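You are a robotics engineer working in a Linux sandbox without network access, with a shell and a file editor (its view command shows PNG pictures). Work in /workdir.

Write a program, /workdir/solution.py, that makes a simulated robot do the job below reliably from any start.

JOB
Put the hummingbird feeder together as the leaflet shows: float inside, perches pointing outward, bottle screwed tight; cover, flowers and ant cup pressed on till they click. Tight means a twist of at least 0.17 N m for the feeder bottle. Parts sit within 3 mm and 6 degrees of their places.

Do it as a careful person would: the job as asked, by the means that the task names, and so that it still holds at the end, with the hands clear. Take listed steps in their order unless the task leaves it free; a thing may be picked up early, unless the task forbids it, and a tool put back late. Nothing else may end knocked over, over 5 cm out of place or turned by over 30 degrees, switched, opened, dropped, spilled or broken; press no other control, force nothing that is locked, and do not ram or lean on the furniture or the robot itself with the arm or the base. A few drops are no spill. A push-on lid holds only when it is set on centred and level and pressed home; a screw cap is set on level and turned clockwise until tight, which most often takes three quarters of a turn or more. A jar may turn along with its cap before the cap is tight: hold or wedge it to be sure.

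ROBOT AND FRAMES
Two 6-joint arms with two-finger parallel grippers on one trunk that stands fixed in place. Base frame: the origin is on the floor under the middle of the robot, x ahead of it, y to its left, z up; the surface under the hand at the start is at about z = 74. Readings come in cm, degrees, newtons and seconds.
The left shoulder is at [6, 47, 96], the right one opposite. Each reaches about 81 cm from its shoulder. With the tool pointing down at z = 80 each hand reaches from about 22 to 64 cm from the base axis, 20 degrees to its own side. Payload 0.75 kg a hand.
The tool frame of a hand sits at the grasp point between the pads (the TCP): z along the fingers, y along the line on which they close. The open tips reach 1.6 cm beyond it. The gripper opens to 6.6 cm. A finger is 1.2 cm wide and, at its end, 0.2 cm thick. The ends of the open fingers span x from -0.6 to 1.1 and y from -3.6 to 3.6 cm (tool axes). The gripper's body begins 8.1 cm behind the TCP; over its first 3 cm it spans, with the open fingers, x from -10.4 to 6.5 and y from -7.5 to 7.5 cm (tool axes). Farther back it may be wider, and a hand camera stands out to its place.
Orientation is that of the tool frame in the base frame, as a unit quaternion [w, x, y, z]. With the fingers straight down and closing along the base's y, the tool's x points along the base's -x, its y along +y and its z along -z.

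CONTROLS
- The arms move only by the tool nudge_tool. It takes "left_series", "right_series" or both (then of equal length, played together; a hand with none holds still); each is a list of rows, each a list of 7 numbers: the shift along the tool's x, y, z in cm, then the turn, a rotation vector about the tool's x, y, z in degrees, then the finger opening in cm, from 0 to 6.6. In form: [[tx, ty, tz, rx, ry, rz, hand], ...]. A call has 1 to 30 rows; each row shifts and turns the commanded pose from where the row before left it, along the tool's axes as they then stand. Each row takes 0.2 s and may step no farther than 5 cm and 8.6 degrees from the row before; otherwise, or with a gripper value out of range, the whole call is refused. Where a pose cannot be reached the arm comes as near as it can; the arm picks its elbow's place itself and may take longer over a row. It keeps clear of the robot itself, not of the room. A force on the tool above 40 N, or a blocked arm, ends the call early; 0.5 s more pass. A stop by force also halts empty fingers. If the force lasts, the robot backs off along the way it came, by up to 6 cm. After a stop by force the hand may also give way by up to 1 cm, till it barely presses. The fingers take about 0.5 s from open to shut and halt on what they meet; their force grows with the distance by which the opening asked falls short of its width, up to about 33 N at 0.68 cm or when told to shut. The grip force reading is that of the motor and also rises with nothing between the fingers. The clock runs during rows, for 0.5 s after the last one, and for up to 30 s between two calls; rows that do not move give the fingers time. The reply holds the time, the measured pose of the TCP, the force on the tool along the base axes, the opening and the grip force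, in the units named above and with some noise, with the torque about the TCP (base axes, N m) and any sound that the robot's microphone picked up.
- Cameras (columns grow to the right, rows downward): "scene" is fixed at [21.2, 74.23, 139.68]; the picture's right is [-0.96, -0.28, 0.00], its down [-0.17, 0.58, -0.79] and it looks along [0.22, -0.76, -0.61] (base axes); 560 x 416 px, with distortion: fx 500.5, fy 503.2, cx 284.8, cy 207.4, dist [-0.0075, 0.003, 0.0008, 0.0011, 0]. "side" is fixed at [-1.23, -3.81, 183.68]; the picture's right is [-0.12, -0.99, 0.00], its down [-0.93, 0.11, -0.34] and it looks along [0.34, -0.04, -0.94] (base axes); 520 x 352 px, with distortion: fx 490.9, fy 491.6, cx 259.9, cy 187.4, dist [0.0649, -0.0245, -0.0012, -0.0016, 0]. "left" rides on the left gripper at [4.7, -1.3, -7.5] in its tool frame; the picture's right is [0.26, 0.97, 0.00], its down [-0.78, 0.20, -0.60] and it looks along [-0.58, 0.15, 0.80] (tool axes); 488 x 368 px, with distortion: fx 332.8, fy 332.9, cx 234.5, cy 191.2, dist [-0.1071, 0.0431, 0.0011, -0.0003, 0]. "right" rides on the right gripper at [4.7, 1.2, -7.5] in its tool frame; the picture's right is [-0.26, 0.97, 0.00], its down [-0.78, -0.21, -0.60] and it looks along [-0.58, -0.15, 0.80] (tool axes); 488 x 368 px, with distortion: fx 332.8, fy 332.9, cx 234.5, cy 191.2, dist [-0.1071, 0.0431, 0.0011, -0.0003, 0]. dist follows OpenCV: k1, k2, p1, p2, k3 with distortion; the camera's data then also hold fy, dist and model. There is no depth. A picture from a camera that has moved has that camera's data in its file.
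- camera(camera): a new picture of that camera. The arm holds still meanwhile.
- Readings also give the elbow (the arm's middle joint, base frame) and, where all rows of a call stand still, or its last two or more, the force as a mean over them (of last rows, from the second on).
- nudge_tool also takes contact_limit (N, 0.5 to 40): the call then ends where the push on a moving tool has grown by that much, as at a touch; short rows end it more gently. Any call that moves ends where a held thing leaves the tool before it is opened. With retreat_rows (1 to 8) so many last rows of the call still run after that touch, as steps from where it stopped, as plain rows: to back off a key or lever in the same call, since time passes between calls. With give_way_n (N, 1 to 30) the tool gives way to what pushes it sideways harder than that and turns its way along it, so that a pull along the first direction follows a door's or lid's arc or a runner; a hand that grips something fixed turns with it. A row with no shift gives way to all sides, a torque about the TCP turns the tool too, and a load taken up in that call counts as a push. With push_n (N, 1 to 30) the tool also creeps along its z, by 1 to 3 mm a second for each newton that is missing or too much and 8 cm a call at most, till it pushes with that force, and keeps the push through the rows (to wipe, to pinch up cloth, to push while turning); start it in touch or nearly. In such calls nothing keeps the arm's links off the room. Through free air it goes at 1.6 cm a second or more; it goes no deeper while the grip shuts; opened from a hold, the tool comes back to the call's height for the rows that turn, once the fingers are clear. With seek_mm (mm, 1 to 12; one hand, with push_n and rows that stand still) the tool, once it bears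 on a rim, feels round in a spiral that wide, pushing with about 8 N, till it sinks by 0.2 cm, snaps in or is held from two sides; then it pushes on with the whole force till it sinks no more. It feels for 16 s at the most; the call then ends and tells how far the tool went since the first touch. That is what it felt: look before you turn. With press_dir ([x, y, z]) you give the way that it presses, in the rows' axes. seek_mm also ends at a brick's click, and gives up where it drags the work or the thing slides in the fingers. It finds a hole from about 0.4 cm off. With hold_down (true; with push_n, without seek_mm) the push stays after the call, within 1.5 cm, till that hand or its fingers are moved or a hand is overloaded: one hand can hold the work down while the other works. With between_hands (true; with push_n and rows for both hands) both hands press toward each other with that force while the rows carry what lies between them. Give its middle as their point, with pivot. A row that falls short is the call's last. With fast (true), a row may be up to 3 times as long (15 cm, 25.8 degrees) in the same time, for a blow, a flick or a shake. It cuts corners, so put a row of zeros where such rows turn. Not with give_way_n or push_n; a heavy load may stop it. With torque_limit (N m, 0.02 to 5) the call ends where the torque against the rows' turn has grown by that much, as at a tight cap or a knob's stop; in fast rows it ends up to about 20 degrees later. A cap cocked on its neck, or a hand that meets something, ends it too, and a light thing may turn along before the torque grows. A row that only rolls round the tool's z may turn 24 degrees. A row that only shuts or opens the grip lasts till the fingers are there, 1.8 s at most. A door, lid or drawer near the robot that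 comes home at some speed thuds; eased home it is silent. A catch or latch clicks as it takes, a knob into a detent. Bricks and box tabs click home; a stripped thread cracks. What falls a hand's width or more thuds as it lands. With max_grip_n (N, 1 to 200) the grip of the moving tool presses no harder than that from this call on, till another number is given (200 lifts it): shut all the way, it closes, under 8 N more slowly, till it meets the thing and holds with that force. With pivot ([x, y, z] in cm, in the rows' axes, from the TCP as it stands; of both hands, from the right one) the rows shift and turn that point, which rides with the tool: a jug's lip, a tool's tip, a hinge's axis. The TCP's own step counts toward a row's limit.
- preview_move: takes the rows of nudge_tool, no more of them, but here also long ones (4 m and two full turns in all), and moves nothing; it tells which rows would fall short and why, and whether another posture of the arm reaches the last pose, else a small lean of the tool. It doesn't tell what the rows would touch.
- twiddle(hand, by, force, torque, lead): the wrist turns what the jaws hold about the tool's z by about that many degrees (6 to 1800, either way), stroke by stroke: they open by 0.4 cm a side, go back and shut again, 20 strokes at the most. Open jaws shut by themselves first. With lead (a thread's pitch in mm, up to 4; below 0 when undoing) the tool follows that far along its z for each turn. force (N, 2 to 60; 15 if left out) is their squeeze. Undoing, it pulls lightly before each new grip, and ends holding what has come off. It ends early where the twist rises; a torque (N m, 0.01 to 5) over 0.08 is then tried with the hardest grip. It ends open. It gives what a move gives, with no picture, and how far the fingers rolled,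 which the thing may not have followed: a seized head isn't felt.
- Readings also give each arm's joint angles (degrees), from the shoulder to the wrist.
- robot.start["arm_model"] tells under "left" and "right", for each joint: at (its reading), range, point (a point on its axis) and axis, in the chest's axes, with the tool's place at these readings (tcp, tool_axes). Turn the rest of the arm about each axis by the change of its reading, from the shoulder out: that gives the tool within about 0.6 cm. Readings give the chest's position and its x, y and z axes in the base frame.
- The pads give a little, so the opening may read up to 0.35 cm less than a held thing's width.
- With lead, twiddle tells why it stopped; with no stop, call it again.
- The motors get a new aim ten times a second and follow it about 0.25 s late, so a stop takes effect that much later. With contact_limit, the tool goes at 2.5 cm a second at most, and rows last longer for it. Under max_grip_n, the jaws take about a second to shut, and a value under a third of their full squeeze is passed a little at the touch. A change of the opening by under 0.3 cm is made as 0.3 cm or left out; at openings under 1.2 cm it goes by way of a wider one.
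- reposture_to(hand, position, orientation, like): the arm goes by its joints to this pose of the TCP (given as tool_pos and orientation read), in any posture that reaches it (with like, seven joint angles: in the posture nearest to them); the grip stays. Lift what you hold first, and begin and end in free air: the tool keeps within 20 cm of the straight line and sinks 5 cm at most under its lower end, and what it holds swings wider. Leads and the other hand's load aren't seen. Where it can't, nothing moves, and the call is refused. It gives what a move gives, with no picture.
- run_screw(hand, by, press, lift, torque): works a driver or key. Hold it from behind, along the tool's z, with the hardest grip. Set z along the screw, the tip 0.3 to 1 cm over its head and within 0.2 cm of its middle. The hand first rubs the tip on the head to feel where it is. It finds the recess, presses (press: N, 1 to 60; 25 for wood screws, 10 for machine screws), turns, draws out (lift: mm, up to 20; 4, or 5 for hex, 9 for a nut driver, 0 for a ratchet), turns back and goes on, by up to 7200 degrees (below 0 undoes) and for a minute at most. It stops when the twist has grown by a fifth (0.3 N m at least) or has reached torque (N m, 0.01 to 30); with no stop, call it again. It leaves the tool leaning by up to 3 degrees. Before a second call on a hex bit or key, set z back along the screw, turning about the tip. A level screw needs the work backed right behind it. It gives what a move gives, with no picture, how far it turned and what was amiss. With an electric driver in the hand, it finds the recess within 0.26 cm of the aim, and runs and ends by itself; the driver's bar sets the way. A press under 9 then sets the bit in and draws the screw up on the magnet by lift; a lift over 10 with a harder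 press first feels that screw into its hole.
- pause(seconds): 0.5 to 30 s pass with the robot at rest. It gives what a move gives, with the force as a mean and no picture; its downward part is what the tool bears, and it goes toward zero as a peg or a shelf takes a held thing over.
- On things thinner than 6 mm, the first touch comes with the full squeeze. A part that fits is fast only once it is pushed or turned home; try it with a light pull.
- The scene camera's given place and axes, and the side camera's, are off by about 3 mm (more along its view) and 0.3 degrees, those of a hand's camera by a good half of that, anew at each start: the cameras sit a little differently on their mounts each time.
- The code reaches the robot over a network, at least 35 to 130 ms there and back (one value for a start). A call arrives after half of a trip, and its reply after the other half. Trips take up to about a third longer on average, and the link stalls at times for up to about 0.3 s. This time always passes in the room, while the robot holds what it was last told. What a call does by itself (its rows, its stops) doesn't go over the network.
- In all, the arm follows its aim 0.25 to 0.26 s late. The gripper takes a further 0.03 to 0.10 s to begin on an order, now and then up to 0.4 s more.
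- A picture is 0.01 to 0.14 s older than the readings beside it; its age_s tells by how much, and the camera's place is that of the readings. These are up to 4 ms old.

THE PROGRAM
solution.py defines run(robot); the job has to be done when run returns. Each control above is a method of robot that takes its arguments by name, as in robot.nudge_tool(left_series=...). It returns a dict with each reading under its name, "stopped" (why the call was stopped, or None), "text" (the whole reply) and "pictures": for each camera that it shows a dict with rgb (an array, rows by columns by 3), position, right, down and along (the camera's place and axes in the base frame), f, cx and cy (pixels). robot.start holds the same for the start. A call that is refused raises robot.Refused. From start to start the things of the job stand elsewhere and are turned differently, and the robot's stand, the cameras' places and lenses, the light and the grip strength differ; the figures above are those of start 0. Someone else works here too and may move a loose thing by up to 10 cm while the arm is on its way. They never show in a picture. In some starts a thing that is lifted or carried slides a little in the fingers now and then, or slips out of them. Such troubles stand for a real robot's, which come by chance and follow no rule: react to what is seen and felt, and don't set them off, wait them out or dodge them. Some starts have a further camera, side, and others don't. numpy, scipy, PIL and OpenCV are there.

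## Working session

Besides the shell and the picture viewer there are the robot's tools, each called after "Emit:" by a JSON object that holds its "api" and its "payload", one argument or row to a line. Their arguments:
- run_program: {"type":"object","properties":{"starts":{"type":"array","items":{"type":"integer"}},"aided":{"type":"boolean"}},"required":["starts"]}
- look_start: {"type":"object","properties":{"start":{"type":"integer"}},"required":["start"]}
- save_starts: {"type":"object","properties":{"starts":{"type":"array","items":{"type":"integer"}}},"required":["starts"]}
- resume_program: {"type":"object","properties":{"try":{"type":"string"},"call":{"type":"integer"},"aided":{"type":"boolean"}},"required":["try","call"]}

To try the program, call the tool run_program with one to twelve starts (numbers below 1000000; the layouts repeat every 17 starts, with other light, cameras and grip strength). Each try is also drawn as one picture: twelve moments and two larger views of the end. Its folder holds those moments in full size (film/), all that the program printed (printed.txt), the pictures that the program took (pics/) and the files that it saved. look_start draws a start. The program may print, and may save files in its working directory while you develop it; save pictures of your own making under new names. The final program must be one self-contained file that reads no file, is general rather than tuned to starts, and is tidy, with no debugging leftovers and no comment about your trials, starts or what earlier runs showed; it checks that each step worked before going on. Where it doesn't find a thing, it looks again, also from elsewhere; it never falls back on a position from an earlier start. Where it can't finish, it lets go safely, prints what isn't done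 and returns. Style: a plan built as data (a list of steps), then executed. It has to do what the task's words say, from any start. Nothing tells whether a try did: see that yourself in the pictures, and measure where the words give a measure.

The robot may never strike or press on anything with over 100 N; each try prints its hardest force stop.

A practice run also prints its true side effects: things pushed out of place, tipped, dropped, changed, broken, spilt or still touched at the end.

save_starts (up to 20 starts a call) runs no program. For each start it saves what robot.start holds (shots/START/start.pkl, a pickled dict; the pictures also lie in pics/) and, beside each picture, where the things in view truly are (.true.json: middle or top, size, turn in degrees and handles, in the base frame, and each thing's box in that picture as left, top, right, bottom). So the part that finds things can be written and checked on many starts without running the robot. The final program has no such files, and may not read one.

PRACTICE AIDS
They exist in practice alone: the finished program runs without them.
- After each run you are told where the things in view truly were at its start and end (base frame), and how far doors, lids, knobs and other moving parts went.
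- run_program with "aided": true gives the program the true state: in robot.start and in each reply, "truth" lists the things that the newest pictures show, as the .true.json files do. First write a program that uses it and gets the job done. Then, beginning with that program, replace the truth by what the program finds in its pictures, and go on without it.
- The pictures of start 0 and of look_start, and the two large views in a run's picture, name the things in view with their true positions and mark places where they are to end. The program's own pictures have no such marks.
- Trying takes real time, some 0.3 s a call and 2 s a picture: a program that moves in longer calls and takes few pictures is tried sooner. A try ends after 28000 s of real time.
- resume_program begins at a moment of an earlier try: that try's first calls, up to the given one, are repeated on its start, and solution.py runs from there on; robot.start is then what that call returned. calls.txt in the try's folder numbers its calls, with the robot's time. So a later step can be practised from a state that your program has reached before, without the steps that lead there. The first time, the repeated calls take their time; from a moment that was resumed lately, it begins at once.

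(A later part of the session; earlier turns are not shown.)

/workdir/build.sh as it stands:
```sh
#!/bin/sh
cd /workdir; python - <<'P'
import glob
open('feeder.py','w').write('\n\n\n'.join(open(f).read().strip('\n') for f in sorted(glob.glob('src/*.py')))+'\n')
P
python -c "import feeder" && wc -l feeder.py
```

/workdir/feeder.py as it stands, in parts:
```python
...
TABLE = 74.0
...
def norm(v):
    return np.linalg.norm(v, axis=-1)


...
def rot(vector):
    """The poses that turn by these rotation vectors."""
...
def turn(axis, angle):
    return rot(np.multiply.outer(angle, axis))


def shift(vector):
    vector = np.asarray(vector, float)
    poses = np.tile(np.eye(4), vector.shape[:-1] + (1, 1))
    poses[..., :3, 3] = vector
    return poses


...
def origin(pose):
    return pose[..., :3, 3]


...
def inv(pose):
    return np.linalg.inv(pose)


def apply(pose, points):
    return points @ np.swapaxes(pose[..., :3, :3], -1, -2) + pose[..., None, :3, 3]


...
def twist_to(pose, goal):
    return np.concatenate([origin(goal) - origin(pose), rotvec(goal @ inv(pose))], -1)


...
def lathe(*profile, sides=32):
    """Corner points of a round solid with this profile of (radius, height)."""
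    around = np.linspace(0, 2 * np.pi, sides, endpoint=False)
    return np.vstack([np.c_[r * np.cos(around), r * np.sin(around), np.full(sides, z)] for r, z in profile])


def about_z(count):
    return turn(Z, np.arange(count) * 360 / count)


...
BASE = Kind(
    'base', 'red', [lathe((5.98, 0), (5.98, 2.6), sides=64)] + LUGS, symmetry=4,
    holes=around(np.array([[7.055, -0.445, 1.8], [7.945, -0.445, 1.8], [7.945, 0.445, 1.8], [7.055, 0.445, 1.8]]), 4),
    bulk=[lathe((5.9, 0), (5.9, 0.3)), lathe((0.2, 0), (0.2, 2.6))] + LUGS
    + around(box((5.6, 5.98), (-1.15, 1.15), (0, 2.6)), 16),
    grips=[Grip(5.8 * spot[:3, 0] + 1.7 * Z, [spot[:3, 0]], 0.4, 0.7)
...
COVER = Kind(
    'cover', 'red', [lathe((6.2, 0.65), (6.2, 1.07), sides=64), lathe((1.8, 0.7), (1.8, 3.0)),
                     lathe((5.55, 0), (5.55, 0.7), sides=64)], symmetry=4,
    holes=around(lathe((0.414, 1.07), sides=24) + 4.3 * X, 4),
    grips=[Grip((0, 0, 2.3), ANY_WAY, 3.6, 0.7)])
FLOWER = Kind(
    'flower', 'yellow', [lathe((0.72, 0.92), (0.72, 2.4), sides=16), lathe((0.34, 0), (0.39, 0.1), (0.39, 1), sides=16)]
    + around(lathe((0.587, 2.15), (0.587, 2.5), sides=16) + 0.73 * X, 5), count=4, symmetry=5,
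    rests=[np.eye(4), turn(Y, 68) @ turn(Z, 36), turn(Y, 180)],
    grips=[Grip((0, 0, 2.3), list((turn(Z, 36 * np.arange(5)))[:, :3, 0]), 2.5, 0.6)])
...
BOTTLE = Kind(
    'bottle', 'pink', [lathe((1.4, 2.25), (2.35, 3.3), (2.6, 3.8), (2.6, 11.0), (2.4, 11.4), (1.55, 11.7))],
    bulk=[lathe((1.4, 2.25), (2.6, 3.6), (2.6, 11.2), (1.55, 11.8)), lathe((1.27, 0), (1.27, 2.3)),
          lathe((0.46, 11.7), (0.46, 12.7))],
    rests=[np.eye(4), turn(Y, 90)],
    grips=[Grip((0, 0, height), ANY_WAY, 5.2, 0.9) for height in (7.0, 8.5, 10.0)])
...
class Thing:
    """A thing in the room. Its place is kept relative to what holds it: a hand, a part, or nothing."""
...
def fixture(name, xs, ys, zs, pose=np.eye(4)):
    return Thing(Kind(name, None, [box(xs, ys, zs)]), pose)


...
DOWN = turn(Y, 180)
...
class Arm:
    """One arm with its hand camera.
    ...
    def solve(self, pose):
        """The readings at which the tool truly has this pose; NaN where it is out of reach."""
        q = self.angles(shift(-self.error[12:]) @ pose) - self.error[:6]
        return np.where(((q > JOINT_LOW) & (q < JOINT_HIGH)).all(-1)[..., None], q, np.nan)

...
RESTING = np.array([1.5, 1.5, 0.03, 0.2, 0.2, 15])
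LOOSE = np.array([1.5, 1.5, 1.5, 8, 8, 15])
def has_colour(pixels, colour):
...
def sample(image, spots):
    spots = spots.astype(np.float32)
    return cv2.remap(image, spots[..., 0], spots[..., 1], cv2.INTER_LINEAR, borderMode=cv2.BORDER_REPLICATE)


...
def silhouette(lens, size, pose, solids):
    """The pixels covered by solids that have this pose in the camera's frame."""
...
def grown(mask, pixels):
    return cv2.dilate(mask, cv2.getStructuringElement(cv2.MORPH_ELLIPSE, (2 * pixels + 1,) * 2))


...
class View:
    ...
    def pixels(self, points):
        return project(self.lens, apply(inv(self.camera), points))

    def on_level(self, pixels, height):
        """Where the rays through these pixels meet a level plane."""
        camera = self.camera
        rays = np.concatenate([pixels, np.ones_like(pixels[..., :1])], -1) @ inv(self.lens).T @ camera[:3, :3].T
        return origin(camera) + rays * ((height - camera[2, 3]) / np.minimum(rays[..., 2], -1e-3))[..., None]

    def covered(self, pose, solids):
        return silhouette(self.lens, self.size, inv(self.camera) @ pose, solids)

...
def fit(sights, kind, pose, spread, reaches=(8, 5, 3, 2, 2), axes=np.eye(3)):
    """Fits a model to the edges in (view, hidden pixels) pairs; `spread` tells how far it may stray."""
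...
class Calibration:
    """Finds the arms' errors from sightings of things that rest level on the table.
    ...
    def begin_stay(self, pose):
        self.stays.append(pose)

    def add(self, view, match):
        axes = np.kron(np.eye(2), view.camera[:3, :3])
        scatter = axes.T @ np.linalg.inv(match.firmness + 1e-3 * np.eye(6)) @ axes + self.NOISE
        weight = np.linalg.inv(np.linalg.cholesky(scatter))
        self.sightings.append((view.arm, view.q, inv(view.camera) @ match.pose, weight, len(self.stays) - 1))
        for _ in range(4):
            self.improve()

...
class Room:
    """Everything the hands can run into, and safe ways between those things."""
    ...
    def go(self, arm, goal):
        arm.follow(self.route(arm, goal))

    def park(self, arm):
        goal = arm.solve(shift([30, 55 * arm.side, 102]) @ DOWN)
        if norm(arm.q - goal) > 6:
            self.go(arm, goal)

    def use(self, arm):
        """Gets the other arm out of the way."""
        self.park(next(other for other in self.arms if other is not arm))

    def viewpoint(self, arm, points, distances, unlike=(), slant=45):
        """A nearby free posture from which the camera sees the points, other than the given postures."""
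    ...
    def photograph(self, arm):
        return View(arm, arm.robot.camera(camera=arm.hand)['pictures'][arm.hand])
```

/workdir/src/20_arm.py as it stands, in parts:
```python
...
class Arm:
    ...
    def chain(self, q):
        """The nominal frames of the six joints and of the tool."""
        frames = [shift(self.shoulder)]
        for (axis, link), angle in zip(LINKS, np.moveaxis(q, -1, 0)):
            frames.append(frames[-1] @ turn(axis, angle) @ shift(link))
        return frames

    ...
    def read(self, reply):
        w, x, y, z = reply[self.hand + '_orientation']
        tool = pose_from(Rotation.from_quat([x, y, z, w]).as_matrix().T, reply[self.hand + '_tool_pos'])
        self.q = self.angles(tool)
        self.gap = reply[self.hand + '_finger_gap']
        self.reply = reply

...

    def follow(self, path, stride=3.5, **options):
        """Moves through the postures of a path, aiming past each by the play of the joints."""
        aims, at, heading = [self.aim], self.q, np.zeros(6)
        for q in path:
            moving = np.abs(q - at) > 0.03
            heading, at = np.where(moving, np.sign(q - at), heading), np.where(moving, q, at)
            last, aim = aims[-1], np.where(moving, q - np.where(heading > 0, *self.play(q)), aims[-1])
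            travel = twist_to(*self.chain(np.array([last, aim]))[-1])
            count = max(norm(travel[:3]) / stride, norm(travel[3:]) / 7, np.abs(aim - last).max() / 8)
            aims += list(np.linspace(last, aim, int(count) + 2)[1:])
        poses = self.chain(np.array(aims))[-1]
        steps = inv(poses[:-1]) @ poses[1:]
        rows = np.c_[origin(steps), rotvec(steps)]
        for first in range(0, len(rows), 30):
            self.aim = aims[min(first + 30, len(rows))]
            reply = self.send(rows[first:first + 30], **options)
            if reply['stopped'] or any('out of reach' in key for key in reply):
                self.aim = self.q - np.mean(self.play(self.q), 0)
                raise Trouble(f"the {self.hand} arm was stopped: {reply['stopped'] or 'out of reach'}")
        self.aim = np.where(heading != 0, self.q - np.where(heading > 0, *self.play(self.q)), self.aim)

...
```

View /workdir/view/a.png

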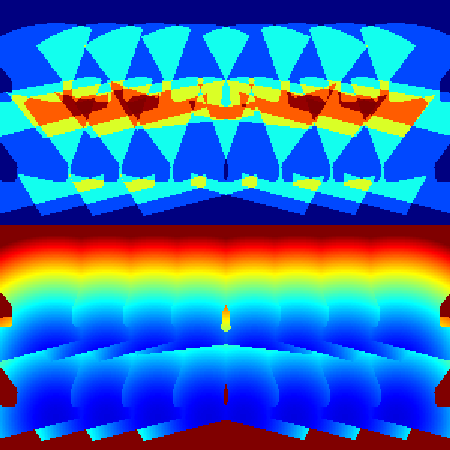

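```bash
cd /workdir; cat > src/35_recognition.py <<'E'
# ---------------------------------------------------------------- recognition

def blobs(view, colour, hidden):
    """Connected patches of a colour, as masks."""
    mask = (has_colour(view.image, colour) & (hidden == 0)).astype(np.uint8)
    mask = cv2.morphologyEx(mask, cv2.MORPH_OPEN, np.ones((2, 2), np.uint8))
    count, labels = cv2.connectedComponents(grown(mask, 2))
    areas = np.bincount(labels[mask > 0], minlength=count)
    return [((labels == label) & (mask > 0)).astype(np.uint8) for label in np.flatnonzero(areas > 30)]


def middle(mask):
    moments = cv2.moments(mask)
    return np.array([moments['m10'], moments['m01']]) / max(moments['m00'], 1e-9)


def overlap(a, b, hidden):
    return np.count_nonzero(a & b & (1 - hidden)) / max(np.count_nonzero((a | b) & (1 - hidden)), 1)


def on_table(kind, poses):
    """The poses raised or lowered till the part touches the table."""
    return shift(np.multiply.outer(TABLE - apply(poses, kind.bulk.points)[..., 2].min(-1), Z)) @ poses


def resting_turns(kind):
    """The ways in which a part can lie on the table, in steps of yaw."""
    turns = []
    for rest in kind.rests:
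        level = abs(rest[2, 2]) > 0.99
        span = 360 if not level else 360 / kind.symmetry if kind.symmetry and kind is not COVER else 1
        turns.append(turn(Z, np.arange(0, span, 15)) @ rest)
    return np.concatenate(turns)


def guesses(view, kind, blob, hidden, turns):
    """Poses on the table with these turns whose silhouettes lie over the blob, with their overlap, the best first."""
    centre, eye = middle(blob), inv(view.camera)
    turns = on_table(kind, turns)
    centres = apply(turns, kind.looks.centre)[:, 0]
    distance = norm(view.on_level(centre, centres[0, 2]) - origin(view.camera))
    zoom = 24 * distance / (kind.looks.radius * view.lens[0, 0])
    window = np.c_[zoom * np.eye(2), 40 - zoom * centre]
    lens, size = window @ view.lens, np.array([80, 80])
    blob = cv2.warpAffine(blob, window, (80, 80))
    hidden = cv2.warpAffine(hidden, window, (80, 80), borderValue=1)
    found = []
    for turned, own in zip(turns, centres):
        aim = centre
        for _ in range(3 if hidden[16:64, 16:64].any() else 2):
            pose = shift(view.on_level(aim, own[2]) - own) @ turned
            shape = silhouette(lens, size, eye @ pose, kind.solids) & (1 - hidden)
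            aim = aim + (middle(blob) - middle(shape)) / zoom * shape.any()
        found.append((overlap(shape, blob, hidden), pose))
    return sorted(found, key=lambda guess: -guess[0])


def spun_to_holes(view, kind, pose):
    """The pose turned about its axis so that the part's holes lie on dark spots."""
    poses = pose @ turn(Z, np.arange(-45, 45))
    centres = np.array([hole.mean(0) for hole in kind.holes])
    brightness = sample(view.image, view.pixels(apply(poses, centres))).sum(-1)
    brightness = np.minimum(brightness / (np.median(brightness, axis=0) + 1), 1.1)
    free = sample(view.blocked, view.pixels(apply(poses, centres))) == 0
    return poses[np.where(free, brightness, 1).sum(1).argmin()]


def recognise(view, kind, blob, hidden, spread=RESTING, turns=None):
    """The pose of this kind of part that best explains a blob, as (score, match)."""
    best = 0, None
    candidates = guesses(view, kind, blob, hidden, resting_turns(kind) if turns is None else turns)
    for rough, pose in candidates[:4]:
        if rough < max(0.35, candidates[0][0] - 0.1):
            break
        reach = int(np.clip(np.sqrt(blob.sum()) / 7, 3, 18))
        match = fit([(view, hidden)], kind, pose, spread, (reach, reach // 2 + 1, reach // 3 + 2, 3, 2))
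        if kind is COVER:
            match = fit([(view, hidden)], kind, spun_to_holes(view, kind, match.pose), spread, (3, 2))
        score = (overlap(view.covered(match.pose, kind.solids), blob, hidden) + match.share) / 2
        best = max(best, (score, match), key=lambda entry: entry[0])
    return best
E
./build.sh
cat > dev.py <<'E'
"""development helpers: logging proxy, truth"""
import pickle, time, sys, os, json, numpy as np
import cv2; cv2.setNumThreads(1)
np.set_printoptions(precision=2,suppress=True,linewidth=200)
class Proxy:
    def __init__(s,robot):
        s.robot=robot; s.start=robot.start; s.Refused=robot.Refused; s.n=0; s.log=[]; s.truth=robot.start.get('truth'); s.clock=robot.start.get('clock',0); s.tag=''
        s.f=open('calls.pkl','wb'); s.t=open('log.txt','w'); s.last=robot.start
    def note(s,*a):
        print(f'[{s.n} t={s.clock:.0f} cpu={time.process_time():.0f}]',*a,file=s.t,flush=True)
    def __getattr__(s,name):
        f=getattr(s.robot,name)
        def call(**k):
            r=f(**k); s.n+=1; s.clock=r.get('clock',s.clock)
            if 'truth' in r and r['truth'] and name=='camera': s.truth=r['truth']
            if 'left_tool_pos' in r: s.last=r
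            q={a:b for a,b in r.items() if a!='pictures'}
            q['pictures']={c:{a:b for a,b in p.items() if a!='rgb'} for c,p in r.get('pictures',{}).items()}
            pickle.dump((s.n,name,k,q,s.tag),s.f); s.f.flush(); return r
        return call
def load(run):
    out=[]; f=open(f'/workdir/runs/{run}/calls.pkl','rb')
    while True:
        try: out.append(pickle.load(f))
        except EOFError: return out
NAMES={'feeder base':'base','feeder float':'float','feeder cover':'cover','feeder flower':'flower','feeder perch':'perch','feeder bottle':'bottle','ant cup':'ant cup'}
def truth_pose(F,t):
    kind={k.name:k for k in F.PARTS}[NAMES[t['name']]]
    R=F.turn(F.Z,t['yaw'])@F.turn(F.Y,t['tilt']); c={'perch':[1.4,0,-.85],'bottle':[0,0,6.35],'ant cup':[0,0,1.9]}.get(kind.name,kind.looks.centre)
    return kind,F.shift(t['centre'])@R@F.shift(-np.array(c,float))
E
cat > solution.py <<'E'
import os; os.environ['OMP_NUM_THREADS']=os.environ['OPENBLAS_NUM_THREADS']='1'
import sys; sys.path.insert(0,'/workdir')
from dev import *
import feeder as F
from feeder import *
def run(robot):
    P=Proxy(robot); room=Room(P); truth={}
    def snap(arm,tag):
        P.tag=tag; v=room.photograph(arm)
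        for t in P.truth or []:
            if not any(k[0]==t['name'] and norm(np.array(k[1])-t['centre'])<1.5 for k in truth): truth[(t['name'],tuple(t['centre']))]=t
        return v
    clutter=fixture('clutter',(18,100),(-100,100),(0,88)); slab=fixture('leaflet',(0,40),(-100,100),(0,31),shift([50,0,74])@turn(Y,29.7))
    room.furniture+=[clutter,slab]
    for arm in room.arms: room.park(arm)
    views=[]
    for arm in room.arms:
        s=arm.side
        for T in [shift([24,y*s,99])@turn(Y,14)@DOWN for y in (58,41,23,5)]+[shift([42,y*s,100])@turn(Z,-s*yaw)@turn(Y,-4)@DOWN for y,yaw in ((8,8),(25,0),(41,0),(58,0))]:
            room.go(arm,arm.solve(T)); views.append(snap(arm,'sweep'))
        room.park(arm)
    P.note('swept')
    tb=[t for t in truth.values() if t['name']=='feeder base'][0]; W=truth_pose(F,tb)[1]
    cal=Calibration(room.arms); cal.begin_stay(W)
    for arm in room.arms:
        room.use(arm); seen=[]
        for i in range(7):
            W=cal.stays[0]; pts=apply(W,lathe((8.5,1),(6,2.6),sides=12))
            q=room.viewpoint(arm,pts,(24,34),np.array(seen),slant=50); room.go(arm,q); seen.append(q); v=snap(arm,'cal')
            u=v.pixels(origin(W)[None]+Z)[0]; B=[b for b in blobs(v,'red',v.blocked) if b.sum()>2500]
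            if not B: P.note('no blob'); continue
            b=min(B,key=lambda b:norm(middle(b)-u))
            sc,m=recognise(v,BASE,b,v.blocked,LOOSE)
            if m is None: P.note('no match'); continue
            c=m.pose@about_z(4); c=c[norm(twist_to(c,W)[:,3:]).argmin()]; m.pose=c
            d=twist_to(W,c)
            if sc>.6: cal.add(v,m)
            P.note(arm.hand,round(sc,2),round(m.share,2),m.points,d,arm.error[:12])
    P.note('base',twist_to(truth_pose(F,tb)[1],cal.stays[0]))
    room.furniture.remove(clutter); room.furniture.remove(slab)
    for t in truth.values():
        if t['name']=='flower block':
            c=t['centre']; room.furniture+=[fixture('leaflet',(0,3),(-21.5,21.5),(0,31),shift([c[0]+8.5,c[1]-25,74])@turn(Y,29.7)),fixture('wall',(c[0]+29,200),(-200,200),(0,200))]
        if 'block' in t['name']:
            a,b,h=t['size']; room.furniture.append(fixture('block',(-a/2,a/2),(-b/2,b/2),(0,h),shift([*t['centre'][:2],74])@turn(Z,t['yaw'])))
        elif t['name'] in NAMES: room.things.append(Thing(*truth_pose(F,t)))
    for arm in room.arms[::-1]:
        room.use(arm)
        for th in sorted(room.things,key=lambda t:-abs(t.centre[1])):
            if (th.centre[1]>0)!=(arm.side>0) or th.kind is BASE: continue
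            for k,d in enumerate(((13,16),(17,23))):
                if th.kind in(COVER,BOTTLE): d=(d[0]+5,d[1]+5)
                elif k and th.kind is FLOWER: continue
                try: room.go(arm,room.viewpoint(arm,apply(th.pose,th.kind.looks.points[::3]),d,arm.q[None][:k],slant=35)); snap(arm,th.kind.name)
                except Trouble as e: P.note(th.kind.name,e)
    pickle.dump(dict(truth=list(truth.values()),error={a.hand:a.error for a in room.arms},start={k:v for k,v in robot.start.items()}),open('data.pkl','wb'))
    P.note('done')
E
cat > fake.py <<'E'
"""kinematic dry run without pictures"""
import pickle,numpy as np
from feeder import *
class Fake:
    Refused=ValueError
    def __init__(s,n):
        s.start=pickle.load(open(f'/workdir/shots/{n}/start.pkl','rb')); s.r=dict(s.start,stopped=None)
        s.T={h:Arm(s,h).pose for h in('left','right')}
    def nudge_tool(s,**k):
        for h in s.T:
            for w in k.get(h+'_series',[]):
                assert norm(np.array(w[:3]))<5 and norm(np.array(w[3:6]))<8.6 or w[3]==w[4]==0,w
                s.T[h]=s.T[h]@shift(w[:3])@rot(w[3:6]); s.r[h+'_finger_gap']=w[6]; s.r['clock']+=.2
            x,y,z,w=Rotation.from_matrix(s.T[h][:3,:3]).as_quat(); s.r[h+'_orientation']=[w,x,y,z]; s.r[h+'_tool_pos']=origin(s.T[h])
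        s.r['clock']+=.6; return dict(s.r)
    def camera(s,camera):
        import glob,json
        return dict(pictures=s.start['pictures'],truth=sum([json.load(open(f))['things'] for f in glob.glob('/workdir/shots/5/pics/*.true.json')],[]))
E
mkdir -p scratch; cd scratch; python - <<'E'
import sys; sys.path.insert(0,'/workdir')
import solution,fake
solution.recognise=lambda *a:(0,None)
solution.run(fake.Fake(5))
E
cat log.txt
```

```text
833 feeder.py
[36 t=49 cpu=1] swept
[38 t=53 cpu=1] no match
[40 t=57 cpu=1] no match
[42 t=60 cpu=1] no match
[44 t=63 cpu=1] no match
[46 t=67 cpu=1] no match
[48 t=73 cpu=1] no match
[50 t=76 cpu=1] no match
[53 t=86 cpu=1] no blob
[55 t=92 cpu=1] no blobTraceback (most recent call last):
  File "<stdin>", line 4, in <module>
  File "/workdir/solution.py", line 29, in run
    q=room.viewpoint(arm,pts,(24,34),np.array(seen),slant=50); room.go(arm,q); seen.append(q); v=snap(arm,'cal')
                                                               ~~~~~~~^^^^^^^
  File "/workdir/feeder.py", line 797, in go
    arm.follow(self.route(arm, goal))
    ~~~~~~~~~~^^^^^^^^^^^^^^^^^^^^^^^
  File "/workdir/feeder.py", line 389, in follow
    reply = self.send(rows[first:first + 30], **options)
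  File "/workdir/feeder.py", line 370, in send
    self.read(self.robot.nudge_tool(**{self.hand + '_series': series}, **options))
              ~~~~~~~~~~~~~~~~~~~~~^^^^^^^^^^^^^^^^^^^^^^^^^^^^^^^^^^^^^^^^^^^^^^
  File "/workdir/dev.py", line 14, in call
    r=f(**k); s.n+=1; s.clock=r.get('clock',s.clock)
  File "/workdir/fake.py", line 12, in nudge_tool
    assert norm(np.array(w[:3]))<5 and norm(np.array(w[3:6]))<8.6 or w[3]==w[4]==0,w
           ^^^^^^^^^^^^^^^^^^^^^^^^^^^^^^^^^^^^^^^^^^^^^^^^^^^^^^^^^^^^^^^^^^^^^^^
AssertionError: [-0.4632871921779369, -0.2122703862145272, 0.3813210936277027, 2.2422968958794463, -0.9237001097279817, 9.070441723180204, 6.6]
```

```bash
cd /workdir; python - <<'E'
import re
s=open('src/20_arm.py').read()
old=s[s.index("            travel = twist_to(*self.chain(np.array([last, aim]))[-1])"):s.index("            aims += list(")]
new="""            poses = self.chain(np.linspace(last, aim, 9))[-1]
            travel = 8 * twist_to(poses[:-1], poses[1:])
            count = max(norm(travel[:, :3]).max() / stride, norm(travel[:, 3:]).max() / 8, np.abs(aim - last).max() / 9)
"""
s=s.replace(old,new).replace("stride=3.5","stride=4.0")
open('src/20_arm.py','w').write(s)
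E
./build.sh; cd scratch; python - <<'E'
import sys; sys.path.insert(0,'/workdir')
import solution,fake
solution.recognise=lambda *a:(0,None)
solution.run(fake.Fake(5))
E
tail -8 log.txt
```

```text
834 feeder.py
[55 t=90 cpu=1] no blob
[58 t=101 cpu=1] no blob
[60 t=104 cpu=1] no blob
[62 t=108 cpu=1] no blob
[64 t=111 cpu=1] no blob
[66 t=113 cpu=1] no blob
[66 t=113 cpu=1] base [ 0.  0.  0.  0.  0. -0.]
[107 t=167 cpu=2] done
```

Emit:
{"api": "run_program", "payload": {
  "starts": [0,1,5,7,8,9,11,12,15,16],
  "aided": true
}}

```text
start 0: the program ran to its end; ended at 179 s after 107 calls; force stops 0; side effects: none; picture: runs/006_start0/film.png
truly, at the start (base frame, cm): feeder base middle [45.8, -6.9, 75.3], turned -83.0 degrees; feeder float middle [41.9, 9.2, 74.9], turned 128.0 degrees; feeder perch middle [31.2, -39.0, 74.5], turned -101.0 degrees; feeder perch middle [37.9, -20.2, 74.5], turned 6.0 degrees; feeder perch middle [50.9, -55.8, 74.5], turned -142.0 degrees; feeder perch middle [32.6, -3.4, 74.5], turned 55.0 degrees; feeder cover middle [41.9, 23.2, 75.5], turned 104.0 degrees; feeder flower middle [48.9, 35.3, 75.2], turned 138.0 degrees; feeder flower middle [59.0, 25.7, 75.2], turned 126.0 degrees; feeder flower middle [30.3, 4.8, 75.2], turned 102.0 degrees; feeder flower middle [33.2, 12.2, 75.2], turned -74.0 degrees; feeder bottle middle [54.4, -22.3, 80.3], turned -103.0 degrees; ant cup middle [56.1, -32.6, 75.9], turned 24.0 degrees; perch block middle [38.5, -33.0, 74.9], turned -90.0 degrees; bottle block middle [54.4, -22.3, 74.9], turned -103.0 degrees; flower block middle [53.5, 19.0, 74.8], turned -90.0 degrees
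truly, at the end (base frame, cm): feeder base middle [45.8, -6.9, 75.3], turned -83.0 degrees; feeder float middle [41.9, 9.2, 74.9], turned 128.0 degrees; feeder perch middle [31.2, -39.0, 74.5], turned -101.0 degrees; feeder perch middle [37.9, -20.2, 74.5], turned 6.0 degrees; feeder perch middle [50.9, -55.8, 74.5], turned -142.0 degrees; feeder perch middle [32.6, -3.4, 74.5], turned 55.0 degrees; feeder cover middle [41.9, 23.2, 75.5], turned 104.0 degrees; feeder flower middle [48.9, 35.3, 75.2], turned 138.0 degrees; feeder flower middle [59.0, 25.7, 75.2], turned 126.0 degrees; feeder flower middle [30.3, 4.8, 75.2], turned 102.0 degrees; feeder flower middle [33.2, 12.2, 75.2], turned -74.0 degrees; feeder bottle middle [54.4, -22.3, 80.3], turned -103.0 degrees; ant cup middle [46.6, -32.4, 75.9], turned 24.0 degrees; flower block middle [53.5, 19.0, 74.8], turned -90.0 degrees; perch block middle [38.5, -33.0, 74.9], turned -90.0 degrees; bottle block middle [54.4, -22.3, 74.9], turned -103.0 degrees

start 1: the program ran to its end; ended at 159 s after 106 calls; force stops 0; side effects: none; picture: runs/006_start1/film.png
truly, at the start (base frame, cm): feeder base middle [44.1, 11.1, 75.3], turned -143.0 degrees; feeder float middle [28.2, 27.6, 74.9], turned 3.0 degrees; feeder perch middle [39.3, -3.4, 74.5], turned 109.0 degrees; feeder perch middle [31.0, -28.9, 74.5], turned -120.0 degrees; feeder perch middle [37.9, -27.2, 74.5], turned 90.0 degrees; feeder perch middle [26.7, -7.1, 74.5], turned 126.0 degrees; feeder cover middle [35.6, 40.7, 75.5], turned 52.0 degrees; feeder flower middle [49.1, 27.0, 75.2], turned 31.0 degrees; feeder flower middle [59.2, 45.8, 75.2], turned -112.0 degrees; feeder flower middle [38.0, 27.4, 75.2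], turned 26.0 degrees; feeder flower middle [41.2, 53.0, 75.2], turned -92.0 degrees; feeder bottle middle [54.2, -16.3, 76.6], turned 53.0 degrees; ant cup middle [41.9, -13.6, 75.9], turned -2.0 degrees; perch block middle [33.5, -13.0, 74.9], turned -90.0 degrees; flower block middle [48.5, 39.0, 74.8], turned -90.0 degrees; bottle block middle [47.5, -6.0, 74.9], turned -90.0 degrees
truly, at the end (base frame, cm): feeder base middle [44.1, 11.1, 75.3], turned -143.0 degrees; feeder float middle [33.7, 22.3, 74.9], turned 10.0 degrees; feeder perch middle [39.3, -3.4, 74.5], turned 109.0 degrees; feeder perch middle [31.0, -28.9, 74.5], turned -120.0 degrees; feeder perch middle [37.9, -27.2, 74.5], turned 90.0 degrees; feeder perch middle [26.7, -7.1, 74.5], turned 126.0 degrees; feeder cover middle [35.6, 40.7, 75.5], turned 52.0 degrees; feeder flower middle [49.1, 27.0, 75.2], turned 31.0 degrees; feeder flower middle [59.2, 45.8, 75.2], turned -112.0 degrees; feeder flower middle [38.0, 27.4, 75.2], turned 26.0 degrees; feeder flower middle [41.2, 53.0, 75.2], turned -92.0 degrees; feeder bottle middle [54.2, -16.3, 76.6], turned 53.0 degrees; ant cup middle [41.9, -13.6, 75.9], turned -2.0 degrees; flower block middle [48.5, 39.0, 74.8], turned -90.0 degrees; feeder leaflet middle [66.9, 14.0, 87.3], turned -90.0 degrees; bottle block middle [47.5, -6.0, 74.9], turned -90.0 degrees

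start 5: the program ran to its end; ended at 176 s after 107 calls; force stops 0; side effects: none; picture: runs/006_start5/film.png
truly, at the start (base frame, cm): feeder base middle [52.9, 8.3, 75.3], turned -172.0 degrees; feeder float middle [41.6, 22.5, 74.9], turned -140.0 degrees; feeder perch middle [64.0, -17.1, 74.5], turned 114.0 degrees; feeder perch middle [57.1, -21.2, 74.5], turned 124.0 degrees; feeder perch middle [38.3, 0.5, 74.5], turned 70.0 degrees; feeder perch middle [47.6, -35.5, 74.5], turned -55.0 degrees; feeder cover middle [44.6, 41.2, 75.5], turned 76.0 degrees; feeder flower middle [35.1, 12.9, 75.2], turned 157.0 degrees; feeder flower middle [59.1, 22.1, 75.2], turned -22.0 degrees; feeder flower middle [63.9, 41.1, 75.2], turned 82.0 degrees; feeder flower middle [49.4, 25.3, 75.2], turned 13.0 degrees; feeder bottle middle [58.4, -9.1, 80.3], turned -84.0 degrees; ant cup middle [57.8, -34.9, 75.9], turned -175.0 degrees; perch block middle [43.5, -18.0, 74.9], turned -90.0 degrees; bottle block middle [58.4, -9.1, 74.9], turned -84.0 degrees; flower block middle [58.5, 34.0, 74.8], turned -90.0 degrees
truly, at the end (base frame, cm): feeder base middle [52.9, 8.3, 75.3], turned -172.0 degrees; feeder float middle [41.6, 22.5, 74.9], turned -140.0 degrees; feeder perch middle [64.0, -17.1, 74.5], turned 114.0 degrees; feeder perch middle [57.1, -21.2, 74.5], turned 124.0 degrees; feeder perch middle [38.3, 0.5, 74.5], turned 70.0 degrees; feeder perch middle [47.6, -35.5, 74.5], turned -55.0 degrees; feeder cover middle [44.6, 41.2, 75.5], turned 76.0 degrees; feeder flower middle [35.1, 12.9, 75.2], turned 157.0 degrees; feeder flower middle [59.1, 22.1, 75.2], turned -22.0 degrees; feeder flower middle [63.9, 41.1, 75.2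], turned 82.0 degrees; feeder flower middle [49.4, 25.3, 75.2], turned 13.0 degrees; feeder bottle middle [58.4, -9.1, 80.3], turned -84.0 degrees; ant cup middle [57.8, -34.9, 75.9], turned -175.0 degrees; perch block middle [43.5, -18.0, 74.9], turned -90.0 degrees; bottle block middle [58.4, -9.1, 74.9], turned -84.0 degrees; feeder leaflet middle [75.3, 10.6, 87.3], turned -90.0 degrees

start 7: the program ran to its end; ended at 174 s after 106 calls; force stops 0; side effects: none; picture: runs/006_start7/film.png
truly, at the start (base frame, cm): feeder base middle [46.5, 9.0, 75.3], turned -90.0 degrees; feeder float middle [44.8, 22.1, 74.9], turned 121.0 degrees; feeder perch middle [58.8, 2.5, 74.5], turned 80.0 degrees; feeder perch middle [30.5, 7.1, 74.5], turned 154.0 degrees; feeder perch middle [40.9, -34.8, 74.5], turned 0.0 degrees; feeder perch middle [31.4, -10.5, 74.5], turned 81.0 degrees; feeder cover middle [38.6, 41.4, 75.5], turned -123.0 degrees; feeder flower middle [62.3, 41.3, 75.2], turned 26.0 degrees; feeder flower middle [31.6, 24.5, 75.2], turned -2.0 degrees; feeder flower middle [55.0, 22.3, 75.2], turned -41.0 degrees; feeder flower middle [58.8, 29.8, 75.2], turned -77.0 degrees; feeder bottle middle [70.4, -25.6, 76.6], turned -1.0 degrees; ant cup middle [50.5, -22.3, 75.9], turned 107.0 degrees; perch block middle [38.5, -18.0, 74.9], turned -90.0 degrees; bottle block middle [52.5, -11.0, 74.9], turned -90.0 degrees; flower block middle [53.5, 34.0, 74.8], turned -90.0 degrees
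truly, at the end (base frame, cm): feeder base middle [46.5, 9.0, 75.3], turned -90.0 degrees; feeder float middle [44.8, 22.1, 74.9], turned 121.0 degrees; feeder perch middle [58.8, 2.5, 74.5], turned 80.0 degrees; feeder perch middle [30.5, 7.1, 74.5], turned 154.0 degrees; feeder perch middle [40.9, -34.8, 74.5], turned 0.0 degrees; feeder perch middle [31.4, -10.5, 74.5], turned 81.0 degrees; feeder cover middle [38.6, 41.4, 75.5], turned -123.0 degrees; feeder flower middle [62.3, 41.3, 75.2], turned 26.0 degrees; feeder flower middle [31.6, 24.5, 75.2], turned -2.0 degrees; feeder flower middle [55.0, 22.3, 75.2], turned -41.0 degrees; feeder flower middle [58.8, 29.8, 75.2], turned -77.0 degrees; feeder bottle middle [70.4, -25.6, 76.6], turned -1.0 degrees; ant cup middle [50.5, -22.3, 75.9], turned 107.0 degrees; feeder leaflet middle [71.9, 9.0, 87.3], turned -90.0 degrees; bottle block middle [52.5, -11.0, 74.9], turned -90.0 degrees; flower block middle [53.5, 34.0, 74.8], turned -90.0 degrees

start 8: the program ran to its end; ended at 169 s after 107 calls; force stops 0; side effects: none; picture: runs/006_start8/film.png
truly, at the start (base frame, cm): feeder base middle [41.1, 2.2, 75.3], turned 107.0 degrees; feeder float middle [45.8, 16.4, 74.9], turned 2.0 degrees; feeder perch middle [56.7, 11.2, 74.5], turned 68.0 degrees; feeder perch middle [29.5, -17.9, 75.5], turned -52.0 degrees; feeder perch middle [40.1, -40.4, 74.5], turned 15.0 degrees; feeder perch middle [55.7, -24.3, 74.5], turned 150.0 degrees; feeder cover middle [34.9, 30.4, 75.5], turned -85.0 degrees; feeder flower middle [33.7, 18.0, 75.2], turned 107.0 degrees; feeder flower middle [35.7, 43.8, 75.2], turned -4.0 degrees; feeder flower middle [44.9, 35.3, 75.2], turned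 -63.0 degrees; feeder flower middle [63.8, 43.9, 75.2], turned -117.0 degrees; feeder bottle middle [57.5, -4.9, 76.6], turned 70.0 degrees; ant cup middle [59.2, -34.1, 75.9], turned 161.0 degrees; flower block middle [53.5, 29.0, 74.8], turned -90.0 degrees; perch block middle [36.4, -22.7, 74.9], turned -89.0 degrees; bottle block middle [52.5, -16.0, 74.9], turned -90.0 degrees
truly, at the end (base frame, cm): feeder base middle [41.1, 2.2, 75.3], turned 107.0 degrees; feeder float middle [45.8, 16.4, 74.9], turned 2.0 degrees; feeder perch middle [56.7, 11.2, 74.5], turned 68.0 degrees; feeder perch middle [29.5, -17.9, 75.5], turned -52.0 degrees; feeder perch middle [40.1, -40.4, 74.5], turned 15.0 degrees; feeder perch middle [55.7, -24.3, 74.5], turned 150.0 degrees; feeder cover middle [34.9, 30.4, 75.5], turned -85.0 degrees; feeder flower middle [33.7, 18.0, 75.2], turned 107.0 degrees; feeder flower middle [35.7, 43.8, 75.2], turned -4.0 degrees; feeder flower middle [44.9, 35.3, 75.2], turned -63.0 degrees; feeder flower middle [63.8, 43.9, 75.2], turned -117.0 degrees; feeder bottle middle [57.5, -4.9, 76.6], turned 70.0 degrees; ant cup middle [59.2, -34.1, 75.9], turned 161.0 degrees; feeder leaflet middle [71.9, 4.0, 87.3], turned -90.0 degrees; flower block middle [53.5, 29.0, 74.8], turned -90.0 degrees; bottle block middle [52.5, -16.0, 74.9], turned -90.0 degrees

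start 9: the program ran to its end; ended at 173 s after 107 calls; force stops 0; side effects: none; picture: runs/006_start9/film.png
truly, at the start (base frame, cm): feeder base middle [40.2, 19.8, 75.3], turned -92.0 degrees; feeder float middle [46.2, 61.9, 74.9], turned 80.0 degrees; feeder perch middle [58.2, -9.3, 74.5], turned 98.0 degrees; feeder perch middle [27.6, -11.6, 75.3], turned -17.0 degrees; feeder perch middle [27.0, 5.0, 74.5], turned -91.0 degrees; feeder perch middle [40.7, -11.3, 74.5], turned 139.0 degrees; feeder cover middle [38.0, 50.1, 75.5], turned -177.0 degrees; feeder flower middle [33.2, 36.1, 75.2], turned -61.0 degrees; feeder flower middle [63.0, 45.2, 75.2], turned -115.0 degrees; feeder flower middle [27.4, 18.2, 75.2], turned 38.0 degrees; feeder flower middle [52.5, 24.9, 75.2], turned 61.0 degrees; feeder bottle middle [44.1, 0.8, 80.3], turned -74.0 degrees; ant cup middle [51.5, -15.8, 75.9], turned 176.0 degrees; perch block middle [31.2, -9.6, 74.9], turned -105.0 degrees; bottle block middle [44.1, 0.8, 74.9], turned -74.0 degrees; flower block middle [48.5, 44.0, 74.8], turned -90.0 degrees
truly, at the end (base frame, cm): feeder base middle [40.2, 19.8, 75.3], turned -92.0 degrees; feeder float middle [46.2, 61.9, 74.9], turned 80.0 degrees; feeder perch middle [58.2, -9.3, 74.5], turned 98.0 degrees; feeder perch middle [27.6, -11.6, 75.3], turned -17.0 degrees; feeder perch middle [27.0, 5.0, 74.5], turned -91.0 degrees; feeder perch middle [40.7, -11.3, 74.5], turned 139.0 degrees; feeder cover middle [38.0, 50.1, 75.5], turned -177.0 degrees; feeder flower middle [33.2, 36.1, 75.2], turned -61.0 degrees; feeder flower middle [63.0, 45.2, 75.2], turned -115.0 degrees; feeder flower middle [27.4, 18.2, 75.2],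 turned 38.0 degrees; feeder flower middle [52.5, 24.9, 75.2], turned 61.0 degrees; feeder bottle middle [44.1, 0.8, 80.3], turned -74.0 degrees; ant cup middle [51.5, -15.8, 75.9], turned 176.0 degrees; bottle block middle [44.1, 0.8, 74.9], turned -74.0 degrees; perch block middle [31.2, -9.6, 74.9], turned -105.0 degrees; feeder leaflet middle [66.0, 20.1, 87.3], turned -90.0 degrees

start 11: the program ran to its end; ended at 163 s after 106 calls; force stops 0; side effects: none; picture: runs/006_start11/film.png
truly, at the start (base frame, cm): feeder base middle [39.2, 1.9, 75.3], turned -136.0 degrees; feeder float middle [36.4, 26.9, 74.9], turned -102.0 degrees; feeder perch middle [38.1, -23.6, 75.3], turned 166.0 degrees; feeder perch middle [60.3, -17.8, 74.5], turned 157.0 degrees; feeder perch middle [36.0, -40.1, 74.5], turned -83.0 degrees; feeder perch middle [53.8, -27.1, 74.5], turned -89.0 degrees; feeder cover middle [32.6, 43.5, 75.5], turned -149.0 degrees; feeder flower middle [26.3, 23.4, 75.2], turned 151.0 degrees; feeder flower middle [57.3, 41.4, 75.2], turned -146.0 degrees; feeder flower middle [24.1, 3.4, 75.2], turned 174.0 degrees; feeder flower middle [37.9, 18.8, 75.2], turned -107.0 degrees; feeder bottle middle [46.1, -15.5, 80.3], turned -90.0 degrees; ant cup middle [45.6, -27.5, 75.9], turned 105.0 degrees; perch block middle [33.8, -22.8, 74.9], turned -100.0 degrees; bottle block middle [46.1, -15.5, 74.9], turned -90.0 degrees; flower block middle [48.5, 29.0, 74.8], turned -90.0 degrees
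truly, at the end (base frame, cm): feeder base middle [39.2, 1.9, 75.3], turned -136.0 degrees; feeder float middle [36.4, 26.9, 74.9], turned -102.0 degrees; feeder perch middle [38.1, -23.6, 75.3], turned 166.0 degrees; feeder perch middle [60.3, -17.8, 74.5], turned 157.0 degrees; feeder perch middle [36.0, -40.1, 74.5], turned -83.0 degrees; feeder perch middle [53.8, -27.1, 74.5], turned -89.0 degrees; feeder cover middle [32.6, 43.5, 75.5], turned -149.0 degrees; feeder flower middle [26.3, 23.4, 75.2], turned 151.0 degrees; feeder flower middle [57.3, 41.4, 75.2], turned -146.0 degrees; feeder flower middle [24.1, 3.4, 75.2], turned 174.0 degrees; feeder flower middle [37.9, 18.8, 75.2], turned -107.0 degrees; feeder bottle middle [46.1, -15.5, 80.3], turned -90.0 degrees; ant cup middle [45.6, -27.5, 75.9], turned 105.0 degrees; flower block middle [48.5, 29.0, 74.8], turned -90.0 degrees; bottle block middle [46.1, -15.5, 74.9], turned -90.0 degrees; perch block middle [33.8, -22.8, 74.9], turned -100.0 degrees

start 12: the program ran to its end; ended at 176 s after 108 calls; force stops 0; side effects: none; picture: runs/006_start12/film.png
truly, at the start (base frame, cm): feeder base middle [50.4, 1.0, 75.3], turned 21.0 degrees; feeder float middle [37.9, 20.1, 74.9], turned -156.0 degrees; feeder perch middle [36.0, -3.9, 74.5], turned 97.0 degrees; feeder perch middle [75.8, -27.9, 74.5], turned -8.0 degrees; feeder perch middle [37.0, -40.4, 74.5], turned -144.0 degrees; feeder perch middle [37.2, -15.3, 74.5], turned 7.0 degrees; feeder cover middle [43.8, 41.5, 75.5], turned 44.0 degrees; feeder flower middle [51.4, 27.9, 75.2], turned 165.0 degrees; feeder flower middle [54.7, 16.9, 75.2], turned -77.0 degrees; feeder flower middle [60.5,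 41.6, 75.2], turned 127.0 degrees; feeder flower middle [52.9, 21.6, 75.2], turned -24.0 degrees; feeder bottle middle [49.5, -42.4, 76.6], turned 159.0 degrees; ant cup middle [53.1, -29.4, 75.9], turned 95.0 degrees; perch block middle [43.5, -23.0, 74.9], turned -90.0 degrees; bottle block middle [57.5, -16.0, 74.9], turned -90.0 degrees; flower block middle [58.5, 29.0, 74.8], turned -90.0 degrees
truly, at the end (base frame, cm): feeder base middle [50.4, 1.0, 75.3], turned 21.0 degrees; feeder float middle [37.9, 20.1, 74.9], turned -156.0 degrees; feeder perch middle [36.0, -3.9, 74.5], turned 97.0 degrees; feeder perch middle [75.8, -27.9, 74.5], turned -8.0 degrees; feeder perch middle [37.0, -40.4, 74.5], turned -144.0 degrees; feeder perch middle [37.2, -15.3, 74.5], turned 7.0 degrees; feeder cover middle [43.8, 41.5, 75.5], turned 44.0 degrees; feeder flower middle [51.4, 27.9, 75.2], turned 165.0 degrees; feeder flower middle [54.7, 16.9, 75.2], turned -77.0 degrees; feeder flower middle [60.5, 41.6, 75.2], turned 127.0 degrees; feeder flower middle [52.9, 21.6, 75.2], turned -24.0 degrees; feeder bottle middle [49.5, -42.4, 76.6], turned 159.0 degrees; ant cup middle [53.1, -29.4, 75.9], turned 95.0 degrees; flower block middle [58.5, 29.0, 74.8], turned -90.0 degrees; feeder leaflet middle [74.5, 4.8, 87.3], turned -85.0 degrees; bottle block middle [57.5, -16.0, 74.9], turned -90.0 degrees

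start 15: the program ran to its end; ended at 172 s after 105 calls; force stops 0; side effects: none; picture: runs/006_start15/film.png
truly, at the start (base frame, cm): feeder base middle [40.0, 9.9, 75.3], turned -92.0 degrees; feeder float middle [55.0, 37.5, 74.9], turned 56.0 degrees; feeder perch middle [25.6, 10.2, 74.5], turned -161.0 degrees; feeder perch middle [23.3, -38.2, 74.5], turned -147.0 degrees; feeder perch middle [28.3, -30.5, 74.5], turned 90.0 degrees; feeder perch middle [21.7, -26.1, 74.5], turned -3.0 degrees; feeder cover middle [32.9, 48.1, 75.5], turned -95.0 degrees; feeder flower middle [49.3, 43.9, 75.2], turned -26.0 degrees; feeder flower middle [33.5, 36.7, 75.2], turned 129.0 degrees; feeder flower middle [48.7, 30.7, 75.2], turned 123.0 degrees; feeder flower middle [29.0, 32.4, 75.2], turned 91.0 degrees; feeder bottle middle [25.9, 22.7, 76.6], turned -98.0 degrees; ant cup middle [52.6, -19.4, 75.9], turned 58.0 degrees; flower block middle [43.5, 34.0, 74.8], turned -90.0 degrees; feeder leaflet middle [61.9, 9.0, 87.3], turned -90.0 degrees; perch block middle [28.5, -18.0, 74.9], turned -90.0 degrees
truly, at the end (base frame, cm): feeder base middle [40.0, 9.9, 75.3], turned -92.0 degrees; feeder float middle [55.0, 37.5, 74.9], turned 56.0 degrees; feeder perch middle [25.6, 10.2, 74.5], turned -161.0 degrees; feeder perch middle [23.3, -38.2, 74.5], turned -147.0 degrees; feeder perch middle [28.3, -30.5, 74.5], turned 90.0 degrees; feeder perch middle [21.7, -26.1, 74.5], turned -3.0 degrees; feeder cover middle [32.9, 48.1, 75.5], turned -95.0 degrees; feeder flower middle [49.3, 43.9, 75.2], turned -26.0 degrees; feeder flower middle [33.5, 36.7, 75.2], turned 129.0 degrees; feeder flower middle [48.7, 30.7, 75.2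], turned 123.0 degrees; feeder flower middle [29.0, 32.4, 75.2], turned 91.0 degrees; feeder bottle middle [25.9, 22.7, 76.6], turned -98.0 degrees; ant cup middle [52.6, -19.4, 75.9], turned 58.0 degrees; bottle block middle [42.5, -11.0, 74.9], turned -90.0 degrees; perch block middle [28.5, -18.0, 74.9], turned -90.0 degrees; feeder leaflet middle [61.9, 9.0, 87.3], turned -90.0 degrees

start 16: the program ran to its end; ended at 176 s after 106 calls; force stops 0; side effects: none; picture: runs/006_start16/film.png
truly, at the start (base frame, cm): feeder base middle [29.7, 13.5, 75.3], turned 13.0 degrees; feeder float middle [21.9, 28.3, 74.9], turned 21.0 degrees; feeder perch middle [34.2, -2.6, 75.1], turned 177.0 degrees; feeder perch middle [52.1, -23.1, 74.5], turned 10.0 degrees; feeder perch middle [21.7, -7.2, 74.5], turned -25.0 degrees; feeder perch middle [56.6, -12.1, 74.5], turned -144.0 degrees; feeder cover middle [28.5, 42.0, 75.5], turned -90.0 degrees; feeder flower middle [30.3, 52.0, 75.2], turned 146.0 degrees; feeder flower middle [33.4, 32.6, 75.2], turned -161.0 degrees; feeder flower middle [35.4, 27.6, 75.2], turned -12.0 degrees; feeder flower middle [44.5, 27.4, 75.2], turned 68.0 degrees; feeder bottle middle [27.8, -32.8, 76.6], turned 59.0 degrees; ant cup middle [40.6, -16.4, 75.9], turned -3.0 degrees; perch block middle [28.5, -13.0, 74.9], turned -90.0 degrees; bottle block middle [42.5, -6.0, 74.9], turned -90.0 degrees; flower block middle [43.5, 39.0, 74.8], turned -90.0 degrees
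truly, at the end (base frame, cm): feeder base middle [29.7, 13.5, 75.3], turned 13.0 degrees; feeder float middle [21.9, 28.3, 74.9], turned 21.0 degrees; feeder perch middle [34.2, -2.6, 75.1], turned 177.0 degrees; feeder perch middle [52.1, -23.1, 74.5], turned 10.0 degrees; feeder perch middle [21.7, -7.2, 74.5], turned -25.0 degrees; feeder perch middle [56.6, -12.1, 74.5], turned -144.0 degrees; feeder cover middle [28.5, 42.0, 75.5], turned -90.0 degrees; feeder flower middle [30.3, 52.0, 75.2], turned 146.0 degrees; feeder flower middle [33.4, 32.6, 75.2], turned -161.0 degrees; feeder flower middle [35.4, 27.6, 75.2], turned -12.0 degrees; feeder flower middle [44.5, 27.4, 75.2], turned 68.0 degrees; feeder bottle middle [27.8, -32.8, 76.6], turned 59.0 degrees; ant cup middle [40.6, -16.4, 75.9], turned -3.0 degrees; flower block middle [43.5, 39.0, 74.8], turned -90.0 degrees; feeder leaflet middle [59.5, 19.7, 87.3], turned -88.0 degrees; bottle block middle [42.5, -6.0, 74.9], turned -90.0 degrees
```

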